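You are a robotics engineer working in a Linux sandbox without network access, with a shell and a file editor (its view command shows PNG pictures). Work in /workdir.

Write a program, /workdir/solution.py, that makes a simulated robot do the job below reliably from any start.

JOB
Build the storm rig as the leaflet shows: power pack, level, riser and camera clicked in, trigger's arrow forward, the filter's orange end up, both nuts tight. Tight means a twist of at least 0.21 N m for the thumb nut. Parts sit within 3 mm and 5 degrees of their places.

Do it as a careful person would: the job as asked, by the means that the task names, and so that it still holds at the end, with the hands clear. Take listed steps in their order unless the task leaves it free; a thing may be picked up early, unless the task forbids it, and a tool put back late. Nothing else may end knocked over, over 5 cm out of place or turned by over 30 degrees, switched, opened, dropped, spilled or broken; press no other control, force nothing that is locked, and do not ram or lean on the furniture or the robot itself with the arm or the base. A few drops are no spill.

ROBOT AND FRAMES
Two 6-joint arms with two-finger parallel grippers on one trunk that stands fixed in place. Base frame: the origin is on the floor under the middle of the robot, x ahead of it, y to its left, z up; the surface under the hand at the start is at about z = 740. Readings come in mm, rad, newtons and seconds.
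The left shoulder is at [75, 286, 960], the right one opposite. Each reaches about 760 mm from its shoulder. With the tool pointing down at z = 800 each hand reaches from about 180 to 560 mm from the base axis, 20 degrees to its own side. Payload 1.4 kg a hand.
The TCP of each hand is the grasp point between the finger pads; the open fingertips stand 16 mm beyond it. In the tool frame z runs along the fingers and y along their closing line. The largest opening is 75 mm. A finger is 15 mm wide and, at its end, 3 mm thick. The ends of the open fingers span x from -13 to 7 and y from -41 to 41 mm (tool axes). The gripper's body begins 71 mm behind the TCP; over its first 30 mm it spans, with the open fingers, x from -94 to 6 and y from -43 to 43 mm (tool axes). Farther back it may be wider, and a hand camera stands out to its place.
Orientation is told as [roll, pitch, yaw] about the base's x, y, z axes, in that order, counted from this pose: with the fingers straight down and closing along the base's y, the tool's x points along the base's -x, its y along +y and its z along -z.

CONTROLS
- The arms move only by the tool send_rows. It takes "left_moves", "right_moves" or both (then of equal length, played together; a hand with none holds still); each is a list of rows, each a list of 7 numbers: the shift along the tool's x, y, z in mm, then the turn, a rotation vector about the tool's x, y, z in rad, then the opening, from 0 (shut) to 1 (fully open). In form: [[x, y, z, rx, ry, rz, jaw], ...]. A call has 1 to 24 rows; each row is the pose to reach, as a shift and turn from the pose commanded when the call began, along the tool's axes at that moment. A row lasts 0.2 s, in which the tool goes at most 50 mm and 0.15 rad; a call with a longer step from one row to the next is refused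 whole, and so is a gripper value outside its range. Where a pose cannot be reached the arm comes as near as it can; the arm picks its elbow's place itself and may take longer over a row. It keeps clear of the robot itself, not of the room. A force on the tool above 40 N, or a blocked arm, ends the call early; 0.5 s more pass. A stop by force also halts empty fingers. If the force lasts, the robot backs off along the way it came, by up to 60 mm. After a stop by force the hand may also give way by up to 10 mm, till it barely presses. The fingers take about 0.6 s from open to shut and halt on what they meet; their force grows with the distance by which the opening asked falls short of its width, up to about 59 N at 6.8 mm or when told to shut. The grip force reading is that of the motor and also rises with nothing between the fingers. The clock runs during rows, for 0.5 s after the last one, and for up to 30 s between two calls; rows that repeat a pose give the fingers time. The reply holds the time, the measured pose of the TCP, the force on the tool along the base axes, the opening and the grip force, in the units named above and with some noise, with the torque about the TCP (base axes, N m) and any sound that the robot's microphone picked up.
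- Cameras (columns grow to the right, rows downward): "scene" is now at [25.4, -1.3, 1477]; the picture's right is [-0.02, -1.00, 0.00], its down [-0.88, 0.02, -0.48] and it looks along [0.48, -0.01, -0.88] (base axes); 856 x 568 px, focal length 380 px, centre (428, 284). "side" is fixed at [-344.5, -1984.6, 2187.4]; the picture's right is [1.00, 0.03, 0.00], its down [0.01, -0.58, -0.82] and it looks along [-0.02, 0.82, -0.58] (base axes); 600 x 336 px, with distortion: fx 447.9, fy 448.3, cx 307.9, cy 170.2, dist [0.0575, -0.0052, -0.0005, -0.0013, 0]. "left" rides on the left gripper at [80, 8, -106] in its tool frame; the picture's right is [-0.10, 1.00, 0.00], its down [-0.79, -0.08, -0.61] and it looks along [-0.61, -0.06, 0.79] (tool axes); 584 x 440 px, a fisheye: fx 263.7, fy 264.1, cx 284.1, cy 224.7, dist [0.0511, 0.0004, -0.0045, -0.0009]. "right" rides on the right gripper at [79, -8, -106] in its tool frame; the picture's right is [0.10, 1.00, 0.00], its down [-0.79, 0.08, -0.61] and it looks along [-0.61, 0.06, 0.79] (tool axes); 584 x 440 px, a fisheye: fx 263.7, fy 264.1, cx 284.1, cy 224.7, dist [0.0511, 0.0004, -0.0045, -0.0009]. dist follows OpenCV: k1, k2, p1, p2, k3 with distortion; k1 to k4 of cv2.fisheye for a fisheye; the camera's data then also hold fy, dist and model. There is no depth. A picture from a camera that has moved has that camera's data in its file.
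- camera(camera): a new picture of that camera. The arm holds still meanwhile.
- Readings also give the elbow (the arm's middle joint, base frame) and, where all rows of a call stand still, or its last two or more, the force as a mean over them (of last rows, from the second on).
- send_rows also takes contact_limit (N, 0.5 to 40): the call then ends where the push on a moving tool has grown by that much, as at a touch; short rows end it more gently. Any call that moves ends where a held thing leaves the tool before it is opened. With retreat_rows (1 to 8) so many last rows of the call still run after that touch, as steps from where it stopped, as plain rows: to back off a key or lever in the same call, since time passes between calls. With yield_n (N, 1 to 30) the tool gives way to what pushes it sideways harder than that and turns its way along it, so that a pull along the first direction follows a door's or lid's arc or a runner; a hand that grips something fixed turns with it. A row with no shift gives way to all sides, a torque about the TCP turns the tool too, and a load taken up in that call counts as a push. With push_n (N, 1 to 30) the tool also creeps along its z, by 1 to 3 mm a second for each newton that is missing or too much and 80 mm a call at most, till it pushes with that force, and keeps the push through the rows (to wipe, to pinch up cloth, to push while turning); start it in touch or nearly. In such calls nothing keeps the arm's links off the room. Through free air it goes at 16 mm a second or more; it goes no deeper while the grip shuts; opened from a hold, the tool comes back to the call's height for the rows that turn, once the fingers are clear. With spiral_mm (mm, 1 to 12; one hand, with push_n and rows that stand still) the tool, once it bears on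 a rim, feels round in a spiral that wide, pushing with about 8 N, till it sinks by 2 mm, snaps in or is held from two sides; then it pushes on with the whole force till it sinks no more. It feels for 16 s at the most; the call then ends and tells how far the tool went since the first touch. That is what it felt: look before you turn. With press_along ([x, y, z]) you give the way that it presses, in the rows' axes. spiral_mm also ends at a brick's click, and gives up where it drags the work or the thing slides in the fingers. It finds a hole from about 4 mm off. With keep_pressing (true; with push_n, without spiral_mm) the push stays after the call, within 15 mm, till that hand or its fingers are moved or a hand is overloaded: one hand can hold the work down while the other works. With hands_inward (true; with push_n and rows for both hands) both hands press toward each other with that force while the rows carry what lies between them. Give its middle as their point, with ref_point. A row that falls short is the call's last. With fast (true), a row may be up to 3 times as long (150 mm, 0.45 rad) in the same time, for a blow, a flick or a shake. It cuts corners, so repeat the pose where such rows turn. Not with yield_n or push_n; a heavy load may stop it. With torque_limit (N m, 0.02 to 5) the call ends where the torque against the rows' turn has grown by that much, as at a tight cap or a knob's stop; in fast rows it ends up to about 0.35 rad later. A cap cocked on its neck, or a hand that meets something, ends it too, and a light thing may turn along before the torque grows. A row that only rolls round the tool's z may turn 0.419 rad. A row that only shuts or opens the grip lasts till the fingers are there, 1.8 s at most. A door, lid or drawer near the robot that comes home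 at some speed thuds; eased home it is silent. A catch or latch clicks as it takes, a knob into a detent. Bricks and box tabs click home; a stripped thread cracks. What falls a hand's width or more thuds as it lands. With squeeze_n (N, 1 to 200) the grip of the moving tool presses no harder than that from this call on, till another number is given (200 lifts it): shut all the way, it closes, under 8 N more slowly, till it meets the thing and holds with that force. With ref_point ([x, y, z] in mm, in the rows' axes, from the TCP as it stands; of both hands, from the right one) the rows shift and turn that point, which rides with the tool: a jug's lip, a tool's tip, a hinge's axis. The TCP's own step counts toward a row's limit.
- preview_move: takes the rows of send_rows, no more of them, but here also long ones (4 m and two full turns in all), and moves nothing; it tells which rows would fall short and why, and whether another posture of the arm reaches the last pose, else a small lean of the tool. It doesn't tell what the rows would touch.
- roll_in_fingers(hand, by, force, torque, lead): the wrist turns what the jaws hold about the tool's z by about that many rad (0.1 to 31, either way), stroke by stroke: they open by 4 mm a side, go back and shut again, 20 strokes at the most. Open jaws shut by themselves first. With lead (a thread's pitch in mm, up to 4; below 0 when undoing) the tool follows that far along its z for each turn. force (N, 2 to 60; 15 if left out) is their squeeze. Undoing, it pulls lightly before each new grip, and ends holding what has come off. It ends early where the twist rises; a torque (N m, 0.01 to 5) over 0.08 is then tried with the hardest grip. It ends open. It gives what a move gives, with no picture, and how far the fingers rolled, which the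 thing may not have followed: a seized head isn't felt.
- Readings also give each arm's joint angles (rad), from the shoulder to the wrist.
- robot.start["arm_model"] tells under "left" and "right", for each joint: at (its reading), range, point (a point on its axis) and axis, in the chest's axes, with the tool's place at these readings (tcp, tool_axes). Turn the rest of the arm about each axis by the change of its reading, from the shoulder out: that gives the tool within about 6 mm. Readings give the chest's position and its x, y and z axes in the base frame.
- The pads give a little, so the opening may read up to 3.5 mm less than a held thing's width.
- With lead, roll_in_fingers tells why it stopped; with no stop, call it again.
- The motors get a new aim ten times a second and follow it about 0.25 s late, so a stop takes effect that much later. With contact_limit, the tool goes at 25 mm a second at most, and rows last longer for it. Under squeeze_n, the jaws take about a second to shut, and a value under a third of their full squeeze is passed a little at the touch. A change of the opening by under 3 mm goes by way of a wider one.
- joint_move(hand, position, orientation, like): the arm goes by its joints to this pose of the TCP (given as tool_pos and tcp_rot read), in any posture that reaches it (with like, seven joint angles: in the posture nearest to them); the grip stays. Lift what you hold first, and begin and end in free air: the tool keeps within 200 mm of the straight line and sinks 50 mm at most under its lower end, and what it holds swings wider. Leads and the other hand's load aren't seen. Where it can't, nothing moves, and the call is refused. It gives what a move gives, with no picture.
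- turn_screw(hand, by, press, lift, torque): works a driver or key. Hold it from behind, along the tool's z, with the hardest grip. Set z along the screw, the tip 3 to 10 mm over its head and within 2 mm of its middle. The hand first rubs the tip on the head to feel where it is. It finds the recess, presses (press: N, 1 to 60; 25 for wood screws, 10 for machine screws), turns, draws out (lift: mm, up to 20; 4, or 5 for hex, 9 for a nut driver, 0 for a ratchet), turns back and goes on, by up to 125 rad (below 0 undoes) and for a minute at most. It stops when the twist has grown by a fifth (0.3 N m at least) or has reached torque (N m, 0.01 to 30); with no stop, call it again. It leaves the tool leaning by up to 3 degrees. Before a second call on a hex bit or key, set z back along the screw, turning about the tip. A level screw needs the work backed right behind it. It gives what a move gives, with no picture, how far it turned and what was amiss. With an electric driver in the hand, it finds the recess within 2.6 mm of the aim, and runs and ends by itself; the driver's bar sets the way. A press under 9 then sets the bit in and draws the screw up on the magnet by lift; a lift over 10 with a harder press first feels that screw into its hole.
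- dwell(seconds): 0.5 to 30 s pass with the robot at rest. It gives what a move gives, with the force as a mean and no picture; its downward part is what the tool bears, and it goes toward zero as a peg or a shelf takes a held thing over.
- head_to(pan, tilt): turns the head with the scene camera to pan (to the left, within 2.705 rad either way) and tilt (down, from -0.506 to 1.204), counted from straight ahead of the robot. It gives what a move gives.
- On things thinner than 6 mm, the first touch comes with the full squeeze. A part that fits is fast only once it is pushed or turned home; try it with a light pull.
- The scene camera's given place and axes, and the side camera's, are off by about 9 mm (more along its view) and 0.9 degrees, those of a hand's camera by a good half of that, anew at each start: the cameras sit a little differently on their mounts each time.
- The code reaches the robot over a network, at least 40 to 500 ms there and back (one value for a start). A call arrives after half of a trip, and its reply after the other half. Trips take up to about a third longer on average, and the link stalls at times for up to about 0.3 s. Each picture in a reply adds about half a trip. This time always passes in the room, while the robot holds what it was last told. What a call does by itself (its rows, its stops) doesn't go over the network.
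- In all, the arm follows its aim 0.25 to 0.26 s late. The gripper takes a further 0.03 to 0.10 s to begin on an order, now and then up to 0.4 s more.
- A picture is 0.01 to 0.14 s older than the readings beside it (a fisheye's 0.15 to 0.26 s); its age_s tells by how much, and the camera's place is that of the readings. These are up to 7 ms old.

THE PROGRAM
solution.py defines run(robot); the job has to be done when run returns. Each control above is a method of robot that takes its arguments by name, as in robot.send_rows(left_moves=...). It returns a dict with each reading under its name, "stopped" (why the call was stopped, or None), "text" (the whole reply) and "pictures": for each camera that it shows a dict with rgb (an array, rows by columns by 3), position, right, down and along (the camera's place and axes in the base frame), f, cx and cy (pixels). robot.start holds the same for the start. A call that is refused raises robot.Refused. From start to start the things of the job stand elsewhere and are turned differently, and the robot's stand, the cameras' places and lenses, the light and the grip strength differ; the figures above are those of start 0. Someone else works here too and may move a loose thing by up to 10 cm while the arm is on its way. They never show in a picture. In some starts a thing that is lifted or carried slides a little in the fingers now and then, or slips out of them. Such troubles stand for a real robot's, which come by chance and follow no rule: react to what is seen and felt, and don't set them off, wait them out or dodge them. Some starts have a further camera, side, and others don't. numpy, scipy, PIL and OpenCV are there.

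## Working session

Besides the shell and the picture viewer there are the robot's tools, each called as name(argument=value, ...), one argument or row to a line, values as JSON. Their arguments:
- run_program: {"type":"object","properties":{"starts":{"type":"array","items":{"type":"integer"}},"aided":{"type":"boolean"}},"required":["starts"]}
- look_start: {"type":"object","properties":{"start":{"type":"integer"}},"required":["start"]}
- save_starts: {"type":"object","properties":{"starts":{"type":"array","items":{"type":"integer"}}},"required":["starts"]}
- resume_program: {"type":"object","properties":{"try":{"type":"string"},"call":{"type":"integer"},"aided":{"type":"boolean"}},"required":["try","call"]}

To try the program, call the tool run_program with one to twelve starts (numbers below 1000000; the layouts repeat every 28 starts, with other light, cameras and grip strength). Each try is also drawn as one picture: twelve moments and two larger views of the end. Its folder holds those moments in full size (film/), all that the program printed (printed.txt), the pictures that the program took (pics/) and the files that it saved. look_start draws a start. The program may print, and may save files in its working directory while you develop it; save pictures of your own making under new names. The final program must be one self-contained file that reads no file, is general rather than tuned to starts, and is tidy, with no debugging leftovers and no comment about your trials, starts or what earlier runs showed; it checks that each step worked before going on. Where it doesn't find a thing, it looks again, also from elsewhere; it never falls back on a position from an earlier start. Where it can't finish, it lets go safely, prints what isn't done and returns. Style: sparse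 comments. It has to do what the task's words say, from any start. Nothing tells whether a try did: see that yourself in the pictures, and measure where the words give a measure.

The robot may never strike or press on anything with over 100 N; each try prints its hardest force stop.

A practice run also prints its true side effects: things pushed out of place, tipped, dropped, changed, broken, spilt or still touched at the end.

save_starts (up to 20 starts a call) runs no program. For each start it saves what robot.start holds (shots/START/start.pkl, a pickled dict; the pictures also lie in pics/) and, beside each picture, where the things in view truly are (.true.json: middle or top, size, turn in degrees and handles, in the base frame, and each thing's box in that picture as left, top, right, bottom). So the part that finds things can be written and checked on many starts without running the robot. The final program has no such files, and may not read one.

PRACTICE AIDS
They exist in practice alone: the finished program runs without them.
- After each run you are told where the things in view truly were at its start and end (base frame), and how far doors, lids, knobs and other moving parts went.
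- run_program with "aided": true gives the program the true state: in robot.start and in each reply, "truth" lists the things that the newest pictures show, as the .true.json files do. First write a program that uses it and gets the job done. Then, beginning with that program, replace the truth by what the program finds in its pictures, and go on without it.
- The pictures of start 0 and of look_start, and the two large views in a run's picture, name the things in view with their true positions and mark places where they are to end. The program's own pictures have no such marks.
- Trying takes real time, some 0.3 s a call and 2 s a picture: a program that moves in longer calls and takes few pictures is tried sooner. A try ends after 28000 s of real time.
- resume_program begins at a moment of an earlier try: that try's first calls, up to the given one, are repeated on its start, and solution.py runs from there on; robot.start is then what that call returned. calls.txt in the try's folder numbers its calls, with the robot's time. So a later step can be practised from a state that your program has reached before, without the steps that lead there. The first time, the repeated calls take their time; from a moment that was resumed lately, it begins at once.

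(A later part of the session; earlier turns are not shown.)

```bash
cd /workdir && cat src/k_job.py
```

```text
# ---------------------------------------------------------------- the job

class Builder(Skills):
    def __init__(self, robot):
        super().__init__(robot)
        self.fitted, self.done, self.attempt = {}, 0, None

    # -- looking round

    def visit(self, arm, point, distances=(200, 300)):
        """Looks at a point on the table with a hand's camera. Gives the view, or None if the arm cannot get there."""
        q = self.viewpoints(arm, point, distances)
        if not len(q):
            return None
        try:
            self.park(self.other(arm))
            self.travel(arm, q[np.argmin(norm(q - arm.q)[:6])])
        except NoWay:
            return None
        return self.look(arm)[0]

    def tour(self):
        """Gauges both arms against the plate and has a close look at every thing."""
        self.survey()
        if not self.plate.known:
            raise Setback('the plate does not show')
        for arm in self.arms:
            for jaw in (FULL_OPENING, 30):
                arm.jaw = jaw
                self.visit(arm, self.middle(self.plate), (260, 340))
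            for thing in self.loose():
                if not thing.examined and thing.kind is not LEAFLET and (thing.T[1, 3] < -40) == (arm.side > 0):
                    arm.jaw = self.rng.uniform(15, FULL_OPENING)
                    self.visit(arm, self.middle(thing))
        self.search()

    def search(self):
        """Looks with the head, and with the hands for what that does not show: first where it cannot see."""
        view = self.survey()
        points = grid(np.arange(max(self.table[0, 0], 170) + 20, 720, 40), np.arange(*self.table[:, 1], 40), [TABLE + 10])
        need = 1 + sum(8.0 * (norm(points - t.T[:3, 3]) < 90) for t in self.things if not t.known) + np.zeros(len(points))
        for _ in range(14):
            if view:
                uv, free = view.pixel(points), np.float32(self.unexplained(view))
                need *= np.where(view.shows(uv) & (view.sample(uv, free) > 0.5), 0.15, 1)
            need *= flat_distances(self.layout(), points) > 0
            if all(t.known for t in self.things):
                return
            near = norm(points[:, None] - points) < 110
            best = (near @ need).argmax()
            need[near[best]] *= 0.5
            arms = sorted(self.arms, key=lambda arm: arm.side * points[best, 1])
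            view = self.visit(arms[0], points[best], (240, 380)) or self.visit(arms[1], points[best], (240, 380))
            if view:
                self.find_missing(view, [0.6])

    # -- making room

    def pick_ways(self, part, layout):
        found = ways(pick_costs, self.arms, part.kind, part.T, layout)
        if min(found.values(), default=np.inf) > 5 and part.parent is None:
            found.update(odd_ways(self.arms, part.kind, part.T, layout, self.rng))
        return {key: cost + 1.5 * sum(part.setbacks[k] for k in key) for key, cost in found.items()}

    def easy_ways(self, kind):
        return {(arm, grip): 0 for arm in self.arms for grip in usable_grips(kind) if grip.cost < 0.2}

    def take_up(self, part, way):
        self.attempt = part, way
        self.pick(part, way)

    def shift_aside(self, part, later):
        """Sets a part where it stands clear of a later layout. False if there is no way to."""
        layout = without(self.layout(part), part)
        way, spot = stopover(part.kind, self.pick_ways(part, layout), self.easy_ways(part.kind), layout, later,
                             self.table, self.rng)
        self.note('aside', part.kind.name, way and way.cost)
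        if way:
            self.take_up(part, way)
            self.put_down(way.arm, spot)
        return way is not None

    def movable(self):
        return [t for t in self.loose() if t.kind.grips and t is not self.plate]

    def rig_for(self, part, plate=None):
        return rig_before(steps_of(part.kind)[-1], self.plate.T if plate is None else plate)

    def clear_the_rig(self):
        """Shifts the parts that could not be taken any more once the rig has grown beside them."""
        for part in self.movable():
            rig = self.rig_for(part)
            if can_pick(self.arms, part.kind, part.T, {}) and not can_pick(self.arms, part.kind, part.T, rig):
                self.shift_aside(part, rig)

    def get_at(self, part):
        """Draws a part nearer, or shifts a neighbour that bars the way to it. False if neither helps."""
        kind, layout = part.kind, without(self.layout(part), part)
        if part.parent is None and kind.top and kind.top[2] < 20:
            way, shift = drag_plan(self.arms, kind, part.T, layout, self.rng)
            if way:
                self.note('drag', kind.name, shift, way.cost)
                self.drag(part, way, shift)
                return True
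        now = len(self.pick_ways(part, layout))
        for other in sorted(self.movable(), key=lambda t: -t.shape.reach):
            if other is not part and norm(other.T[:3, 3] - part.T[:3, 3]) < 350:
                found = self.pick_ways(part, without(layout, other))
                if len(found) > now and self.shift_aside(other, {**self.rig_for(other),
                                                                 **lane(min(found, key=found.get)[0], part.T)}):
                    return True
        return False

    def place_plate(self):
        plate = self.plate
        self.empty_hands()
        goal, blockers = plate_plan(self.arms, plate, self.layout(), self.table)
        self.note('plate', plate.T[:2, 3], np.degrees(yaw_of(plate.T)), goal[:2, 3], np.degrees(yaw_of(goal)), [t.kind.name for t in blockers])
        swept = {Ghost(PLATE.shape, i): (T, 10) for i, T in enumerate(slide(plate.T, goal, 6))}
        for part in blockers:
            if not (part.known and self.shift_aside(part, {**swept, **self.rig_for(part, goal)})):
                raise Setback(f'the {part.kind.name} cannot be shifted')
        if max(gap(plate.T, goal) * np.array([1, 100])) > 5:
            way = plate_way(self.arms, slide(plate.T, goal, 9), without(self.layout(), plate))
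            if way is None:
                raise Setback('the plate cannot be slid into reach')
            self.slide_plate(way, goal)
            if max(gap(plate.T, goal) * np.array([1, 200])) > 20:
                raise Setback('the plate did not follow the hand')

    # -- the steps

    def seat_of(self, step):
        kind, under, at = STEPS[step]
        return Seat(self.plate if under is None else self.fitted[under], pose(at), kind.entry, kind.drop)

    def candidates(self, step):
        """The parts that may serve for a step; one that sits badly on the rig comes first."""
        parts = [t for t in self.present() if t.kind is STEPS[step][0] and t not in self.fitted.values()]
        return [t for t in parts if t.rides_on(self.plate)] or parts

    def choose(self, step):
        """The part to take for a step, how, and where to set it down if it has to be gripped anew."""
        kind, (base, at, _, _), options = STEPS[step][0], self.seat_of(step), []
        for part in self.candidates(step):
            layout = without(self.layout(part), part)
            first = self.pick_ways(part, layout)
            second = ways(seat_costs, self.arms, kind, base.T @ at, without(self.layout(base), part), True)
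            way = best_way(first, second)
            if way:
                options.append((way.cost, part, way, None))
            if kind in CUES and (way is None or way.cost > 4):
                way, spot = stopover(kind, first, second, layout, {}, self.table, self.rng)
                if way:
                    options.append((way.cost + 2, part, way, spot))
        return min(options, key=lambda option: option[0], default=[None] * 4)[1:]

    def fetch(self, step):
        """Gets the step's part into a hand, with a grip that serves at its seat."""
        name = STEPS[step][0].name
        if not self.candidates(step):
            raise Setback(f'no {name} is in sight')
        for _ in range(5):
            part, way, spot = self.choose(step)
            if way is None:
                if not any(self.get_at(part) for part in self.candidates(step)):
                    break
                continue
            self.note('step', step, name, way.arm.name, np.degrees(lean_of(way.grip.T @ TOOL_DOWN)).round(), round(way.cost, 1), spot is not None)
            self.take_up(part, way)
            if spot is None:
                return way.arm
            self.put_down(way.arm, spot)
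        raise Setback(f'there is no way to bring a {name} to its place')

    def put_back(self, arm):
        """Returns the held part to its stand, or to a free spot on the table."""
        part, (parent, local) = arm.held, arm.home
        if parent and parent.kind in IN_STANDS:
            return self.insert(arm, Seat(parent, local, (part.kind.lift - 8) * EZ, 0.0))
        spot = stopover(part.kind, {(arm, self.actual_grip(arm)): 0}, self.easy_ways(part.kind), self.layout(part),
                        self.rig_for(part), self.table, self.rng)[1]
        if spot is None and parent:
            raise Setback(f'there is no spot for the {part.kind.name}')
        self.put_down(arm, local if spot is None else spot)

    def empty_hands(self):
        for arm in self.arms:
            if arm.held:
                self.put_back(arm)

    def do_step(self, step):
        kind, seat = STEPS[step][0], self.seat_of(step)
        if not (step in self.fitted and self.fitted[step].known):
            self.fitted.pop(step, None)
            arm = next((arm for arm in self.arms if arm.held), None)
            if not (arm and arm.held.kind is kind and arm.grip.fine and arm.held.setbacks[arm.grip] < 2):
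                self.empty_hands()
                self.clear_the_rig()
                arm = self.fetch(step)
            part = arm.held
            self.insert(arm, seat)
            self.fitted[step] = part
        if kind is NUT:
            self.screw(self.fitted[step], seat)

    # -- setbacks

    def withdraw(self, arm):
        if clearance(arm, arm.q[None], arm.opening, self.layout())[0][0] < 12:
            self.back_off(arm, 30)
        self.park(arm)

    def recover(self):
        if self.attempt:
            part, way = self.attempt
            part.setbacks.update([way.arm, way.grip])
        if not any(arm.held for arm in self.arms):
            self.attempt = None
            for arm in self.arms:
                self.withdraw(arm)
            self.search()

    def persist(self, action, *arguments, tries=7):
        for attempt in range(tries):
            try:
                if attempt:
                    self.recover()
                action(*arguments)
                self.attempt = None
                return
            except Setback as setback:
                print(f'Setback: {setback}.')
        raise Setback('too many setbacks')

    def build(self):
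        self.swing_clear()
        self.persist(self.tour)
        self.persist(self.place_plate)
        for step in range(len(STEPS)):
            self.persist(self.do_step, step)
            self.done += 1

    def leave(self):
        """Lets go of what a hand still holds and takes both hands clear."""
        for arm in self.arms:
            for action in (self.put_back, self.put_back, self.release, self.withdraw, self.withdraw):
                try:
                    if arm.held or action == self.withdraw:
                        action(arm)
                except Setback as setback:
                    print(f'Setback: {setback}.')

    def release(self, arm):
        lowest = apply(arm.held.T, arm.held.shape.skin)[:, 2].min()
        try:
            self.straight(arm, raised(arm.T, TABLE - lowest - 3), 5, contact_limit=5)
        finally:
            self.let_go(arm, 8)


def run(robot):
    builder = Builder(robot)
    try:
        builder.build()
    except Setback as setback:
        print(f'Stopped: {setback}.')
    builder.leave()
    left = [kind.name for kind, _, _ in STEPS[builder.done:]]
    print('Not done: ' + ', '.join(left) + '.' if left else 'The storm rig is built.')
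```

```bash
cd /workdir && cat src/j_skills.py
```

```text
# ---------------------------------------------------------------- handling parts

Seat = namedtuple('Seat', 'base at entry drop')
GRIP_SPREAD = np.array([1.0, 0.3, 1.0, 0.01, 0.015, 0.01])
CREEP_SPREAD = np.array([0.3, 0.05, 0.3, 0.002, 0.005, 0.002])
SLIDE_SPREAD = np.array([5, 0.3, 5, 0.01, 0.15, 0.02])
SEAT_SPREAD = np.array([0.4, 0.4, 0.4, 0.006, 0.006, 0.012])
PITCH, THREAD, TIGHT = 1.25, 7.0, 0.29


def backed(T, distance):
    return T @ pose((0, 0, -distance))


class Skills(Hands):
    def see_held(self, view, arm):
        """Follows the part in the hand, which may have slid."""
        part = arm.held
        self.belief.loosen(arm.grasp.slot, CREEP_SPREAD)
        match, (M, spread) = self.match(view, part), self.expected(view, part)
        slide = adjoint(inv(part.local)) * SLIDE_SPREAD
        if self.fit(match, M, spread + slide @ slide.T).merit > self.fit(match, M, spread).merit + 0.08:
            self.belief.loosen(arm.grasp.slot, SLIDE_SPREAD)
        return self.track(view, part, least=0.3)

    def watch(self, arm, base=None, held=True):
        """Looks at the part in the hand and at what it is to meet."""
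        before = base and base.T
        view, _ = self.look(arm, *filter(None, [base]))
        if held and self.see_held(view, arm) is False:
            raise Setback(f'the {arm.held.kind.name} does not show in the hand')
        if base and (base not in self.present() or norm(base.T[:3, 3] - before[:3, 3]) > 15):
            raise Setback(f'the {base.kind.name} does not stand as expected')

    def tool_for(self, arm, T):
        """The tool's pose that brings the held part to T."""
        return T @ inv(arm.held.T) @ arm.T

    def best_twin(self, costs, arm, grip, kind, T, layout):
        for margin in (1, 0):
            found = costs(arm, grip, kind, T, layout, margin)
            if np.isfinite(found.min()):
                return kind.twins[found.argmin()]
        raise Setback(f'there is no room for the hand at the {kind.name}')

    def actual_grip(self, arm):
        return replace(arm.grip, T=inv(arm.held.T) @ arm.T)

    def held_twin(self, costs, arm, T, base=None):
        return self.best_twin(costs, arm, self.actual_grip(arm), arm.held.kind, T, self.layout(base))

    def close_in(self, arm, thing, hold):
        """Brings the open fingers round a thing. `hold` is the tool's pose in the thing's frame."""
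        def check():
            seen = self.look(arm, thing)[1][thing]
            if thing.kind.round:
                thing.local = thing.local @ spin(2, yaw_of(before) - yaw_of(thing.T))
            if seen is False or max(gap(before, thing.T) / np.array([18, 0.2])) > 1:
                raise Setback(f'the {thing.kind.name} does not stand as expected')
            q = arm.kin.joints(np.array([backed(thing.T @ hold, back) for back in (0, 15, 30)]))
            if clearance(arm, q, arm.jaw, without(self.layout(thing), thing))[0].min() < -5:
                raise Setback(f'something stands in the way to the {thing.kind.name}')
        before = thing.T
        self.go(arm, backed(thing.T @ hold, BACK_OFF))
        check()
        self.reach(arm, backed(thing.T @ hold, BACK_OFF - 5), 8)
        self.reach(arm, backed(thing.T @ hold, 26), 3, 10)
        check()
        if gap(arm.T, backed(thing.T @ hold, 26))[0] > 4:
            self.reach(arm, backed(thing.T @ hold, 26), 3, 10)
        self.reach(arm, thing.T @ hold, 1.2, 6, contact_limit=14)

    def back_off(self, arm, distance=BACK_OFF):
        path = line(arm.T, backed(arm.T, distance), int(distance))
        path = path[np.cumprod(joint_room(arm.kin.joints(path)) > 0) > 0]
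        if len(path):
            self.straight(arm, path[-1], 14)

    def let_go(self, arm, play=4.0, distance=BACK_OFF):
        arm.held = None
        self.set_jaw(arm, open_for(arm.grip, play))
        arm.bear(0)
        self.back_off(arm, distance)

    def take_hold(self, part, way):
        arm, grip, kind = way.arm, way.grip, part.kind
        hold = self.best_twin(pick_costs, arm, grip, kind, part.T, without(self.layout(part), part)) @ grip.T
        arm.jaw, arm.grip = open_for(grip), grip
        self.close_in(arm, part, hold)
        offset = untwist(inv(arm.T) @ part.T @ hold) * (1, 0, 1, 0, 1, 0)
        self.set_jaw(arm, 0)
        if not arm.holds():
            self.let_go(arm, 9)
            raise Setback(f'the fingers did not get hold of the {kind.name}')
        arm.held, arm.home, arm.aim = part, (part.parent, part.local), arm.told(arm.q)
        arm.grasp.reset(arm, twist(offset), GRIP_SPREAD * (1 if grip.fine else (1.5, 2, 1.5, 6, 2, 6)))
        part.reset(arm.grasp, inv(hold), np.zeros(6))
        arm.bear(kind.mass)

    def pick(self, part, way):
        self.take_hold(part, way)
        self.reach(way.arm, raised(way.arm.T, part.kind.lift + HOVER), 4, 8)

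    def put_down(self, arm, spot):
        part = arm.held
        spot = spot @ self.held_twin(pick_costs, arm, spot)
        self.go(arm, self.tool_for(arm, raised(spot, 20)))
        self.watch(arm)
        if flat_distances(self.layout(part), apply(spot, footprint(part.shape))).min() < -2:
            raise Setback(f'the spot for the {part.kind.name} is not free')
        self.reach(arm, self.tool_for(arm, raised(spot, 5)), 2, 8)
        self.straight(arm, self.tool_for(arm, raised(spot, -5)), 3, contact_limit=5)
        part.reset(None, standing(*part.T[:2, 3], yaw_of(part.T)), on_table(3, 0.04))
        part.setbacks.clear()
        self.let_go(arm, 8)
        self.look(arm, part)

    def slide_plate(self, way, goal):
        """The plate is too heavy to carry: the hand takes half of its weight and slides it."""
        arm, plate = way.arm, self.plate
        self.take_hold(plate, way)
        path = slide(plate.T, goal, int(max(gap(plate.T, goal) / np.array([40, 0.3]))) + 2)
        try:
            self.straight(arm, raised(arm.T, 8), 6)
            for T in path[1:]:
                self.straight(arm, self.tool_for(arm, standing(*T[:2, 3], yaw_of(T), plate.T[2, 3])), 10)
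            self.reach(arm, self.tool_for(arm, standing(*goal[:2, 3], yaw_of(goal), plate.T[2, 3])), 4, 8)
            strain = inv(arm.aim) @ arm.told(arm.q)
            self.note('strain', untwist(strain) * np.r_[1, 1, 1, 57, 57, 57])
            self.play(arm, line(np.eye(4), strain, 12))
        finally:
            plate.reset(None, standing(*plate.T[:2, 3], yaw_of(plate.T)), on_table(5, 0.05))
            plate.known = True
            self.let_go(arm, 8)
        self.look(arm, plate)

    def drag(self, part, way, shift):
        """Draws a flat part over the table with shut fingertips."""
        arm, before = way.arm, part.T
        arm.jaw = 0
        self.go(arm, raised(part.T @ way.grip.T, 25))
        for height in (12, 5):
            if not self.look(arm, part)[1][part] or norm(part.T[:3, 3] - before[:3, 3]) > 18:
                raise Setback(f'the {part.kind.name} does not stand as expected')
            self.reach(arm, pose(part.T[:3, 3] + height * EZ, before[:3, :3]) @ way.grip.T, 1.0, 6)
        self.straight(arm, raised(arm.T, -12), 3, contact_limit=4)
        self.press(arm, -EZ, 8)
        start = arm.T
        for share in np.linspace(0, 1, int(norm(shift) / 25) + 2)[1:]:
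            self.straight(arm, pose(share * shift + (arm.T - start)[2, 3] * EZ) @ start, 6, push_n=8,
                          press_along=(-EZ @ arm.T[:3, :3]).tolist())
        part.reset(None, pose((arm.T - start)[:3, 3] * (1, 1, 0)) @ part.T, on_table(10, 0.1))
        self.reach(arm, raised(arm.T, 25), 5, 10)
        self.look(arm, part)

    # -- fitting

    def press(self, arm, direction, force, rows=6, **options):
        along = direction @ arm.T[:3, :3]
        return self.play(arm, [np.eye(4)] * rows, push_n=force, press_along=along.tolist(), **options)

    def press_home(self, arm, part):
        """Presses on a part's top with shut fingertips; it then lies flat in its seat."""
        def over(height):
            return backed(pose(apply(part.T, part.kind.top) + height * EZ, turn), FINGER[0, 0])
        turn = arm.T[:3, :3]
        self.set_jaw(arm, 0)
        self.reach(arm, over(20), 3, 12)
        self.look(arm, part)
        self.reach(arm, over(8), 1.5, 8)
        self.straight(arm, over(-4), 3, contact_limit=5)
        for force in (12, 18, 24) if part.kind.clicks else (8,):
            if not self.clicked():
                self.press(arm, -EZ, force, 8)
        self.reach(arm, over(30), 6, 10)

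    def insert(self, arm, seat):
        """Brings the held part into a seat, which lies at `at` in the frame of `base`, and leaves it there."""
        part, kind, (base, at, entry, drop) = arm.held, arm.held.kind, seat
        twin = self.held_twin(seat_costs, arm, base.T @ at, base)
        depth, out, plain = norm(entry), unit(entry), kind not in FILTERS

        def tool(distance, up=0.0):
            return self.tool_for(arm, base.T @ at @ pose(distance * out + up * EZ) @ twin)

        def short():
            return (inv(base.T @ at) @ part.T)[:3, 3] @ out
        # A filter is seen edge-on, and only against a bright ground.
        self.go(arm, pose((0 if plain else -30) * base.T[:3, 1]) @ tool(depth + HOVER, 10))
        self.sounds.clear()
        self.watch(arm, base)
        if not plain:
            self.reach(arm, tool(depth + HOVER, 10), 3, 10)
        for height, within, speed in ((6, 1.0, 8), (2.5, 0.6, 4)):
            self.reach(arm, tool(depth + height), within, speed)
            self.watch(arm, base, plain)
        self.note('aimed', (inv(base.T @ at) @ part.T)[:3, 3])
        self.reach(arm, tool(depth + 2), 0.6, 4)
        try:
            self.straight(arm, tool(drop - 2), 3, contact_limit=6)
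            self.note('lowered', (inv(base.T @ at) @ part.T)[:3, 3])
            if short() > max(depth - 3 - 0.1 * depth, drop + 3):
                self.press(arm, -base.T[:3, :3] @ out, 10, spiral_mm=3)
                self.note('spiral', (inv(base.T @ at) @ part.T)[:3, 3])
            if not (drop or self.clicked()):
                self.press(arm, -base.T[:3, :3] @ out, 12, 8)
            self.watch(arm, base, plain)
            self.note('seen', (inv(base.T @ at) @ part.T)[:3, 3])
            if short() > drop + 4 and not self.clicked():
                raise Setback(f'the {kind.name} did not go home')
        except Setback:
            if arm.held and not self.clicked():
                self.reach(arm, pose((depth + HOVER - short()) * base.T[:3, :3] @ out) @ arm.T, 4, 8)
            if not (arm.held and self.clicked()):
                raise
        part.reset(base, at @ pose(short() * out * (kind is NUT)) @ twin, SEAT_SPREAD + 1.5 * np.r_[out, 0, 0, 0])
        self.let_go(arm, distance=NUT_BACK_OFF if kind is NUT else BACK_OFF)
        self.look(arm, part)
        self.note('left', (inv(base.T @ at) @ part.T)[:3, 3], self.sounds)
        if kind.top and (not self.clicked() if kind.clicks else short() > 1.5):
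            self.press_home(arm, part)
            self.look(arm, part)
            self.note('pressed home', (inv(base.T @ at) @ part.T)[:3, 3], self.sounds)
        if not self.clicked() if kind.clicks else kind is not NUT and short() > 3.5:
            raise Setback(f'the {kind.name} is not home')

    # -- screwing

    def twist_on(self, arm, rows):
        return float(np.dot(self.play(arm, rows)[arm.name + '_ft_torque'], -arm.T[:3, 2]))

    def stroke_range(self, arm, nut, grip):
        """The longest run of turns about a nut, clockwise, that the hand has room for."""
        yaws = np.arange(0, -4 * PI, -0.035)
        tools = pose(nut.T[:3, 3]) @ spin(2, yaws) @ grip.T
        free = set(roomy(arm, tools, open_for(grip, 5), without(self.layout(nut), nut))[0])
        runs = [list(run) for fits, run in itertools.groupby(range(len(yaws)), free.__contains__) if fits]
        return yaws[max(runs, key=len, default=[])]

    def snug(self, arm, tools, friction):
        """Turns on in small steps while the twist grows. True once the nut is tight."""
        twists = []
        for before, T in itertools.pairwise(arm.told(arm.kin.joints(tools))):
            twists.append(self.twist_on(arm, [inv(before) @ T] * 2) - friction)
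            if len(twists) > 2 and np.mean(twists[-3:]) > TIGHT:
                self.note('snug', np.round(twists, 2).tolist())
                return True
            if len(twists) > 11 and np.mean(twists[-3:]) < 0.06:
                break
        self.note('not snug', np.round(twists, 2).tolist())
        return False

    def screw(self, nut, seat):
        """Runs a nut down its stud stroke by stroke, and tightens it."""
        def tools(turns):
            return pose(nut.T[:3, 3]) @ spin(2, turns) @ grip.T

        def place():
            return np.abs(wrap(yaws - yaw_of(arm.T @ inv(grip.T)))).argmin()
        grip, frictions = usable_grips(NUT)[0], []
        arm, yaws = max(((arm, self.stroke_range(arm, nut, grip)) for arm in self.arms), key=lambda way: len(way[1]))
        if len(yaws) < 25:
            raise Setback('there is no room to turn the nut')
        arm.grip, arm.jaw = grip, open_for(grip, 5)
        above = raised(tools(yaws), NUT_BACK_OFF - 8)
        self.go(arm, above[np.minimum(joint_room(arm.kin.joints(above)), 0.15).argmax()])
        self.look(arm, nut)
        self.reach(arm, tools(yaws[place()]), 2, 6, contact_limit=10)
        for _ in range(int(3 * THREAD / PITCH * 2 * PI / np.ptp(yaws))):
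            self.follow(arm, arm.kin.joints(tools(yaws[place()::-1])))
            if self.look(arm, nut)[1][nut] is False:
                nut.lose()
                raise Setback('the nut is not on its stud')
            self.reach(arm, tools(yaws[0]), 1.2, 6)
            self.set_jaw(arm, 0)
            if not arm.holds():
                self.let_go(arm, 5, NUT_BACK_OFF)
                raise Setback('the fingers did not get hold of the nut')
            helix = raised(tools(yaws), (yaws - yaws[0]) * PITCH / (2 * PI) - 0.5)
            tight = False
            if self.follow(arm, arm.kin.joints(helix), torque_limit=0.12):
                tight = self.snug(arm, helix[place():], np.median(frictions or 0.08))
            else:
                frictions.append(self.twist_on(arm, [np.eye(4)]))
            nut.local = raised(nut.local, (yaws[place()] - yaws[0]) * PITCH / (2 * PI))
            self.belief.loosen(nut.slot, [0.3, 0.3, 0.4, 0, 0, 0])
            self.note('stroke', np.ptp(yaws), (inv(seat.at) @ nut.local)[:3, 3], np.round(frictions[-1:], 2).tolist())
            self.set_jaw(arm, open_for(grip, 5))
            if tight:
                self.back_off(arm, NUT_BACK_OFF)
                self.look(arm, nut)
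                if (inv(seat.at) @ nut.local)[2, 3] > 3:
                    raise Setback('the nut binds before it bears on the roof')
                return
        raise Setback('the nut does not get tight')
```

```bash
cd /workdir && cat src/g_plan.py
```

```text
# ---------------------------------------------------------------- planning

Way = namedtuple('Way', 'cost arm grip')
Ghost = namedtuple('Ghost', 'shape number')
BACK_OFF, NUT_BACK_OFF, HOVER, CRUISE = 55.0, 28.0, 10.0, 18.0


def open_for(grip, play=9.0):
    return min(FULL_OPENING, grip.width + 2 * play)


@lru_cache(None)
def usable_grips(kind):
    """The grips at which the hand touches the part with its pads alone."""
    def free(grip, opening, backs, least):
        balls = hand_balls(opening)
        X = apply(grip.T @ pose(np.outer(backs, -EZ)), balls[:, :3])
        return (kind.shape.distance(X.reshape(-1, 3)).reshape(len(backs), -1) - balls[:, 3]).min() > least
    return [g for g in kind.grips if free(g, g.width + 1, [0], 0) and free(g, open_for(g), range(0, 60, 8), 1.5)]


def distances(layout, X, r, horizon=45.0):
    """From balls at X (..., 3) to the table and to a layout: {thing: (pose, doubt)}."""
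    shape, r = X.shape[:-1], np.broadcast_to(r, X.shape[:-1]).ravel()
    X = X.reshape(-1, 3)
    d = np.full(len(X), horizon)
    for thing, (T, doubt) in layout.items():
        s = thing.shape
        local = (X - T[:3, 3]) @ T[:3, :3]
        outside = np.maximum(s.lo - local, local - s.hi)
        near = np.flatnonzero(np.maximum(np.maximum(outside[:, 0], outside[:, 1]), outside[:, 2]) - r - doubt < d)
        if len(near):
            d[near] = np.minimum(d[near], s.distance(local[near]) - r[near] - doubt)
    return d.reshape(shape)


def arm_balls(arm, q, opening, load=()):
    """Places (n, m, 3) and radii of the balls that fill the hand, its load, the wrist and the forearm."""
    upper, fore, wrist, tool = arm.kin.frames(q)
    hand = np.vstack([hand_balls(opening), np.c_[np.reshape(load, (-1, 3)), np.zeros(len(load))]])
    groups = ((tool, hand), (wrist, WRIST_BALLS), (fore, FOREARM_BALLS))
    X = np.concatenate([apply(T, B[:, :3]) for T, B in groups], 1)
    return X, np.concatenate([B[:, 3] for _, B in groups]), len(hand), (upper[:, :3, 3], fore[:, :3, 3])


def clearance(arm, q, opening, layout, load=(), other=None):
    """How far the arm stays from things and from the table, and whether it keeps off the robot."""
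    X, r, hand, upper_arm = arm_balls(arm, q, opening, load)
    things, table = distances(layout, X, r).min(1), (X[..., 2] - r).min(1) - TABLE
    own = [SHELF.distance(X.reshape(-1, 3)).reshape(X.shape[:2]) - r - 9,
           segment_distance(X, (-60, 0, 800), (-60, 0, 1600)) - r - 60,
           segment_distance(X[:, :hand], *upper_arm) - r[:hand] - 38]
    own += [segment_distance(X[:, :hand + 1], (60, y, 860), (60, y, 958)) - r[:hand + 1] - 72 for y in (-300, 300)]
    if other is not None:
        frames = other.kin.frames(other.q)
        joints = [f[:3, 3] for f in frames[:3]] + [apply(frames[3], (0, 0, -60))]
        own += [segment_distance(X, a, b) - r - size for a, b, size in zip(joints, joints[1:], (60, 100, 115))]
    return things, table, np.min([d.min(1) for d in own], 0)


def grip_costs(arm, grip, kind, T, layout, offsets, play=9.0, margin=1.0, back=BACK_OFF):
    """For each twin of a part at T: the cost of holding it by `grip`, also when it is moved by `offsets`."""
    tools = kind.twins @ grip.T
    backs = tools[:, None] @ pose(np.outer([0.35, 0.7, 1], -back * EZ))
    carried = pose(offsets) @ tools[:, None]
    q = arm.kin.joints(T @ np.concatenate([carried, pose(offsets[0]) @ backs], 1))
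    room = joint_room(q).min(1)
    costs, fit = np.full(len(tools), np.inf), np.flatnonzero(room > 0.045 * margin)
    if len(fit):
        things, table, own = (d.reshape(len(fit), -1).min(1)
                              for d in clearance(arm, q[fit].reshape(-1, 6), open_for(grip, play), layout))
        cost = grip.cost + 2 * np.clip(1 - room[fit] / 0.35, 0, 1) ** 2 + 3 * np.clip(1 - things / 14, 0, 1) ** 2
        costs[fit] = np.where(np.min([things, table, own], 0) > 5 * margin - 3.5, cost, np.inf)
    return costs


def lift_offsets(kind):
    return np.outer([0, 0.5, 1], (kind.lift + HOVER) * EZ)


def seat_offsets(kind):
    start = kind.entry + HOVER * unit(kind.entry)
    return np.array([kind.drop * EZ, (kind.drop * EZ + start) / 2, start, start + 10 * EZ])


def pick_costs(arm, grip, kind, T, layout, margin=1.0):
    return grip_costs(arm, grip, kind, T, layout, lift_offsets(kind), 9.0, margin)


def seat_costs(arm, grip, kind, T, layout, margin=1.0):
    back = NUT_BACK_OFF if kind is NUT else BACK_OFF
    return grip_costs(arm, grip, kind, T, layout, seat_offsets(kind), 4.0, margin, back)


def ways(costs, arms, kind, T, layout, fine=False):
    """The cost of each (arm, grip) that works at T."""
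    found = {(arm, grip): costs(arm, grip, kind, T, layout).min()
             for arm in arms for grip in usable_grips(kind) if grip.fine or not fine}
    return {key: cost for key, cost in found.items() if np.isfinite(cost)}


def can_pick(arms, kind, T, layout):
    """Whether a part at T can be taken with some room to spare."""
    layout = {thing: (place, doubt + 6) for thing, (place, doubt) in layout.items()}
    return any(np.isfinite(pick_costs(arm, grip, kind, T, layout, 1.2).min())
               for grip in sorted(usable_grips(kind), key=lambda grip: grip.cost) for arm in arms)


def roomy(arm, tools, opening, layout):
    """Which of many tool poses the arm can take, and what their lack of room costs."""
    q = arm.kin.joints(tools)
    index = np.flatnonzero(joint_room(q) > 0.06)[:1500]
    things, table, own = clearance(arm, q[index], opening, layout)
    cost = 3 * np.clip(1 - things / 20, 0, 1) ** 2 + 2 * np.clip(1 - joint_room(q[index]) / 0.35, 0, 1) ** 2
    free = np.min([things, table, own], 0) > 2
    return index[free], cost[free]


def pinches(kind, grip):
    """Whether both fingertips would bear on the part, and nothing else of the hand."""
    def gaps(opening):
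        balls = hand_balls(opening)
        return kind.shape.distance(apply(grip.T, balls[:, :3])) - balls[:, 3], balls
    inside, balls = gaps(grip.width - 4)
    pads = [(inside < 0) & (balls[:, 2] > -10) & (side * balls[:, 1] > 0) for side in (-1, 1)]
    return (min(pad.sum() for pad in pads) > 2 and gaps(grip.width + 7)[0].min() > 0
            and gaps(open_for(grip))[0].min() > 2)


def odd_ways(arms, kind, T, layout, rng, count=30000):
    """Like `ways`, with grips that sit a little askew, for a part that is hard to get at."""
    base, wobble = rng.integers(len(kind.grips), size=count), rng.uniform(-1, 1, (count, 6))
    tools = (rng.choice(kind.twins, count) @ np.array([grip.T for grip in kind.grips])[base] @ pose(8 * EZ)
             @ twist(wobble * (8, 0, 4, 0.15, 0.35, 0.2)) @ pose(-8 * EZ))
    extra = 4 + 1.5 * norm(wobble[:, [0, 3, 5]])
    found = {}
    for arm in arms:
        index, cost = roomy(arm, T @ tools, min(FULL_OPENING, 18 + min(grip.width for grip in kind.grips)), layout)
        grips = (Grip(tools[i], kind.grips[base[i]].width, False, extra[i]) for i in index[np.argsort(cost + extra[index])])
        for grip in itertools.islice((grip for grip in grips if pinches(kind, grip)), 40):
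            found[arm, grip] = pick_costs(arm, grip, kind, T, layout).min()
    return {key: cost for key, cost in found.items() if np.isfinite(cost)}


def best_way(first, second):
    both = [Way(first[key] + second[key], *key) for key in first if key in second]
    return min(both, key=lambda way: way.cost, default=None)


def reach_costs(kind, keys, poses, offsets):
    """A quick bound from reach alone: the cost (poses, keys) of each (arm, grip)."""
    costs = np.empty((len(poses), len(keys)))
    for i, (arm, grip) in enumerate(keys):
        tools = pose(offsets[[0, -1]])[:, None] @ kind.twins[::2 if kind.round else 1] @ grip.T
        room = joint_room(arm.kin.joints(poses[:, None, None] @ tools)).min(1).max(1)
        costs[:, i] = np.where(room > 0.05, grip.cost + 2 * np.clip(1 - room / 0.35, 0, 1) ** 2, np.inf)
    return costs


def without(layout, *things):
    return {t: place for t, place in layout.items() if not any(t.rides_on(thing) for thing in things)}


def footprint(shape):
    points = shape.skin[np.unique(np.round(shape.skin[:, :2] / 16), axis=0, return_index=True)[1]]
    return points * (1, 1, 0)


def flat_distances(layout, X):
    """From points on the table to the outlines of things seen from above."""
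    d = np.full(X.shape[:-1], np.inf)
    for thing, (T, doubt) in layout.items():
        local = (X - T[:3, 3]) @ T[:3, :3]
        outside = np.maximum(thing.shape.lo - local, local - thing.shape.hi)[..., :2]
        d = np.minimum(d, norm(np.maximum(outside, 0)) + np.minimum(outside.max(-1), 0) - doubt)
    return d


def free_spots(kind, layout, table, rng, count=250):
    """Poses on the table with room around them, and how much."""
    x, y = rng.uniform(np.maximum(table[0], (200, -800)), np.minimum(table[1], (620, 800)), (count * 8, 2)).T
    poses = standing(x, y, rng.uniform(-PI, PI, len(x)))
    X = apply(poses, footprint(kind.shape))
    inside = np.minimum(X[..., :2] - table[0], table[1] - X[..., :2]).min((1, 2))
    room = np.minimum(flat_distances(layout, X).min(1), np.minimum(inside, X[..., 0].min(1) - 190) + 5)
    keep = np.flatnonzero(room > 18)[:count]
    return poses[keep], room[keep]


def stopover(kind, first, second, layout, later, table, rng):
    """A spot that one of the `first` ways can serve, and one of the `second` can take from with `later` in place."""
    layouts = layout, {**layout, **later}
    spots, room = free_spots(kind, layouts[1], table, rng)
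    if not (first and second and len(spots)):
        return None, None
    sides = [sorted(found, key=found.get)[:14] for found in (first, second)]
    bounds = [reach_costs(kind, keys, spots, lift_offsets(kind)) + [found[key] for key in keys]
              for found, keys in zip((first, second), sides)]
    extra = 2 * np.clip(1 - room / 60, 0, 1)
    bound = bounds[0].min(1) + bounds[1].min(1) + extra
    best = np.inf, None, None
    for i in np.argsort(bound)[:40]:
        if bound[i] >= best[0] - 0.5:
            break
        put, take = (best_way(found, {key: pick_costs(*key, kind, spots[i], things, 1.2).min()
                                      for key in (keys[j] for j in np.argsort(b[i])[:4])})
                     for found, keys, b, things in zip((first, second), sides, bounds, layouts))
        if put.cost + take.cost + extra[i] < best[0]:
            best = put.cost + take.cost + extra[i], put._replace(cost=put.cost + take.cost), spots[i]
    return best[1:]


def drag_plan(arms, kind, T, layout, rng, count=20000):
    """How shut fingertips can draw a flat part to where it can be picked up: the way, and the shift."""
    heading, lean, roll = rng.uniform((-PI, 0, -PI), (PI, 1.15, PI), (count, 3)).T
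    tools = pose(kind.top) @ spin(2, heading) @ spin(1, lean) @ TOOL_DOWN @ spin(2, roll) @ pose(-FINGER[0, 0] * EZ)
    shifts = [length * np.array([np.cos(a), np.sin(a), 0]) for length in (50, 80, 120, 160) for a in np.arange(0, 6.2, 0.3)]
    hooks = sorted((cost + lean[i], k, i) for k, arm in enumerate(arms) for i, cost in zip(*roomy(arm, T @ tools, 0, layout)))
    for shift in shifts:
        path = pose(np.outer(np.linspace(0, 1, 9), shift)) @ T
        if (flat_distances(layout, apply(path[1:], footprint(kind.shape))).min() > 8
                and can_pick(arms, kind, path[-1], layout)):
            for cost, k, i in hooks[:30]:
                poses = np.concatenate([path @ tools[i], raised(path[[0, -1]], 25) @ tools[i]])
                if len(roomy(arms[k], poses, 0, layout)[0]) == len(poses):
                    return Way(cost, arms[k], Grip(tools[i], 0, False, cost)), shift
    return None, None


def joint_line(arm, a, b, step=9.0):
    ends = arm.told(np.array([a, b]))
    length = norm(ends[0, :3, 3] - ends[1, :3, 3]) + 150 * norm(b - a)
    return np.linspace(a, b, int(length / step) + 2)


def route(arm, goal, opening, layout, load, other, rng, floor):
    """Joint readings that lead the arm to `goal`, closely spaced, and the room at each; None if there is no way."""
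    ends = np.array([arm.q, goal])
    tips = arm.kin.frames(ends)[3]

    def rooms(q):
        things, table, own = clearance(arm, q, opening, layout, load, other)
        return np.stack([things, table + TABLE - floor, own + CRUISE], 1)
    at_ends = rooms(ends)

    def fits(q):
        away = norm(arm.kin.frames(q)[3][:, None, :3, 3] - tips[:, :3, 3])
        needed = np.minimum(CRUISE, (at_ends - 1.5 + np.maximum(away - 10, 0)[..., None] * (0.25, 0.5, 0.25)).min(1))
        return (rooms(q) >= needed).all(1)

    for count in (0, 40, 160)[:2 if floor > TABLE else 3]:
        lifted = [arm.kin.joints(raised(T @ pose((0, 0, -back)), height))
                  for T in tips for back, height in ((0, 30), (0, 70), (0, 130), (50, 0), (90, 40))]
        mixed = ends[0] + rng.uniform(-0.15, 1.15, (count, 1)) * (goal - ends[0])
        mixed += rng.normal(size=(count, 6)) * 0.25 - rng.uniform(size=(count, 1)) * (0, 0.7, 0.3, -0.5, 0, 0)
        nodes = np.vstack([lifted, mixed])
        nodes = nodes[joint_room(nodes) > 0.03]
        nodes = np.vstack([ends, nodes[fits(nodes)] if len(nodes) else nodes])
        lengths = norm((nodes[:, None] - nodes) * (1, 1, 0.8, 0.5, 0.5, 0.4)) + 0.05
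        passed = set()
        for _ in range(40 + 2 * count):
            before = dijkstra(lengths, indices=1, return_predecessors=True)[1]
            if before[0] < 0:
                break
            chain = [0]
            while chain[-1] != 1:
                chain.append(before[chain[-1]])
            for a, b in zip(chain, chain[1:]):
                if (a, b) not in passed and not fits(joint_line(arm, nodes[a], nodes[b])).all():
                    lengths[a, b] = lengths[b, a] = np.inf
                    break
                passed.add((a, b))
            else:
                path = np.vstack([joint_line(arm, nodes[a], nodes[b], 4.0)[1:] for a, b in zip(chain, chain[1:])])
                return path, (rooms(path)[:, :2] + (0, floor - TABLE)).min(1)
    return None


def steps_of(kind):
    return [step for step, (what, _, _) in enumerate(STEPS) if what is kind]


def place_on_plate(step):
    _, under, at = STEPS[step]
    return pose(at) if under is None else place_on_plate(under) @ pose(at)


def lane(arm, T):
    """A layout that keeps the table free between an arm and a part."""
    line = np.array([60, -300 * arm.side, TABLE]) - T[:3, 3]
    return {Ghost(Shape([box(GREY, (-80, 300), 220, (0, 1))], 50), -1): (standing(*T[:2, 3], np.arctan2(line[1], line[0])), 0)}


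def rig_before(step, plate):
    """The layout of the parts that sit on the plate when a step comes."""
    return {Ghost(STEPS[s][0].shape, s): (plate @ place_on_plate(s), 1.0) for s in range(step)}


def slide(A, B, steps):
    """Poses on the table that lead from A to B."""
    s = np.linspace(0, 1, steps)
    x, y, z = (A[:3, 3] + np.outer(s, B[:3, 3] - A[:3, 3])).T
    return standing(x, y, yaw_of(A) + s * wrap(yaw_of(B) - yaw_of(A)), z)


def plate_way(arms, path, layout):
    found = [Way(max(grip_costs(arm, grip, PLATE, T, layout, np.array([0 * EZ, 8 * EZ]))[0] for T in path), arm, grip)
             for arm in arms for grip in usable_grips(PLATE)
             if joint_room(arm.kin.joints(path @ grip.T)).min() > 0.1]
    return min((way for way in found if np.isfinite(way.cost)), key=lambda way: way.cost, default=None)


def wrist_play(arm, seats):
    """Over how many rad the hand can turn a nut at each of these seats, if it can bring one there."""
    tools = pose(seat_offsets(NUT)[[0, -1]])[:, None] @ NUT.twins @ usable_grips(NUT)[0].T
    free = (joint_room(arm.kin.joints(seats[:, None, None] @ tools)) > 0.08).sum(-1)
    return free[:, 0] * (free[:, 1] > 1) * NUT.period


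def pairing_cost(picks, seats):
    """The least total cost of taking like parts to their seats. Each entry holds the costs (..., keys)."""
    return np.min([sum((a + b).min(-1) for a, b in zip(order, seats)) for order in itertools.permutations(picks)], 0)


def reach_bound(arms, poses, layout):
    """For each pose of the plate: what reach alone adds to the cost of the later steps."""
    cost = 0
    for kind in (HOLDER, TRIGGER, *FILTERS, POST, ROOF):
        keys = [(arm, grip) for arm in arms for grip in usable_grips(kind) if grip.fine]
        seats = [reach_costs(kind, keys, poses @ place_on_plate(step), seat_offsets(kind)) for step in steps_of(kind)]
        picks = [np.minimum(reach_costs(kind, keys, part.T[None], lift_offsets(kind)), 50 if part.parent else 2.5)
                 for part in layout if part.kind is kind]
        cost = cost + pairing_cost(picks, seats)
    return cost


def racked_cost(arms, T, layout):
    """The cost of the parts that go from their stands to the plate at T, since they cannot be set down on the way."""
    cost, fixed = 0, {thing: place for thing, place in layout.items() if thing.parent or not thing.kind.grips}
    for kind in (*FILTERS, POST):
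        keys = [(arm, grip) for arm in arms for grip in usable_grips(kind)]
        picks = [ways(pick_costs, arms, kind, part.T, without(fixed, part)) for part in layout if part.kind is kind]
        seats = [ways(seat_costs, arms, kind, T @ place_on_plate(step), rig_before(step, T)) for step in steps_of(kind)]
        cost += pairing_cost(*([np.array([found.get(key, 25) for key in keys]) for found in side] for side in (picks, seats)))
    return cost


def plate_plan(arms, plate, layout, table):
    """Where the plate should lie for the hands to reach every seat, and which parts lie in its way."""
    here, yaws = plate.T, np.radians([-135, -120, -105, -90, -75, -60, -45])
    x, y, yaw = grid(np.arange(max(table[0][0] + 95, 300), 470, 20), np.arange(-420, 161, 20), [*yaws, yaw_of(here)]).T
    poses = np.vstack([here[None], standing(x, y, yaw)])
    play = np.min([np.max([wrist_play(arm, poses @ place_on_plate(step)) for arm in arms], 0) for step in steps_of(NUT)], 0)
    poses, play = poses[play > 1.9], play[play > 1.9]
    paths = np.array([slide(here, T, 9) for T in poses])
    moved = norm((poses - here).reshape(-1, 16)) > 0
    cost = (moved + norm(poses[:, :3, 3] - here[:3, 3]) / 250 + np.abs(wrap(yaw_of(poses) - yaw_of(here)))
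            + np.minimum(4, 3 * wrap(yaw_of(poses) + PI / 2) ** 2) + 2 * np.clip(3.4 - play, 0, None))
    corners = apply(poses, grid([-125, 125], [-85, 85], [0]))[..., :2]
    cost[moved & (np.minimum(corners - np.maximum(table[0], (195, -1000)), table[1] - corners).min((1, 2)) < 0)] = np.inf
    in_way = {}
    for thing, (T, doubt) in without(layout, plate).items():
        local = apply(inv(paths[:, 1:]), apply(T, footprint(thing.shape)))
        in_way[thing] = moved & ((np.abs(local[..., :2]) - (125, 85)).max(-1).min((1, 2)) < 10 + doubt)
        shiftable = thing.kind.grips and thing.parent is None
        cost[in_way[thing]] += 1.3 + (thing.shape.reach / 60) ** 2 if shiftable else np.inf
    index = np.flatnonzero(np.isfinite(cost))
    cost[index] += reach_bound(arms, poses[index], layout)
    found = []
    for i in sorted(index, key=cost.__getitem__)[:150]:
        blockers = [thing for thing in in_way if in_way[thing][i]]
        if not moved[i] or plate_way(arms, paths[i], without(layout, plate, *blockers)):
            found.append((cost[i] + 0.7 * racked_cost(arms, poses[i], layout), poses[i], blockers))
        if len(found) >= 30 or len(found) >= 8 and min(f[0] for f in found) < cost[i] + 12:
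            break
    return min(found, key=lambda f: f[0], default=(0, here, []))[1:]
```

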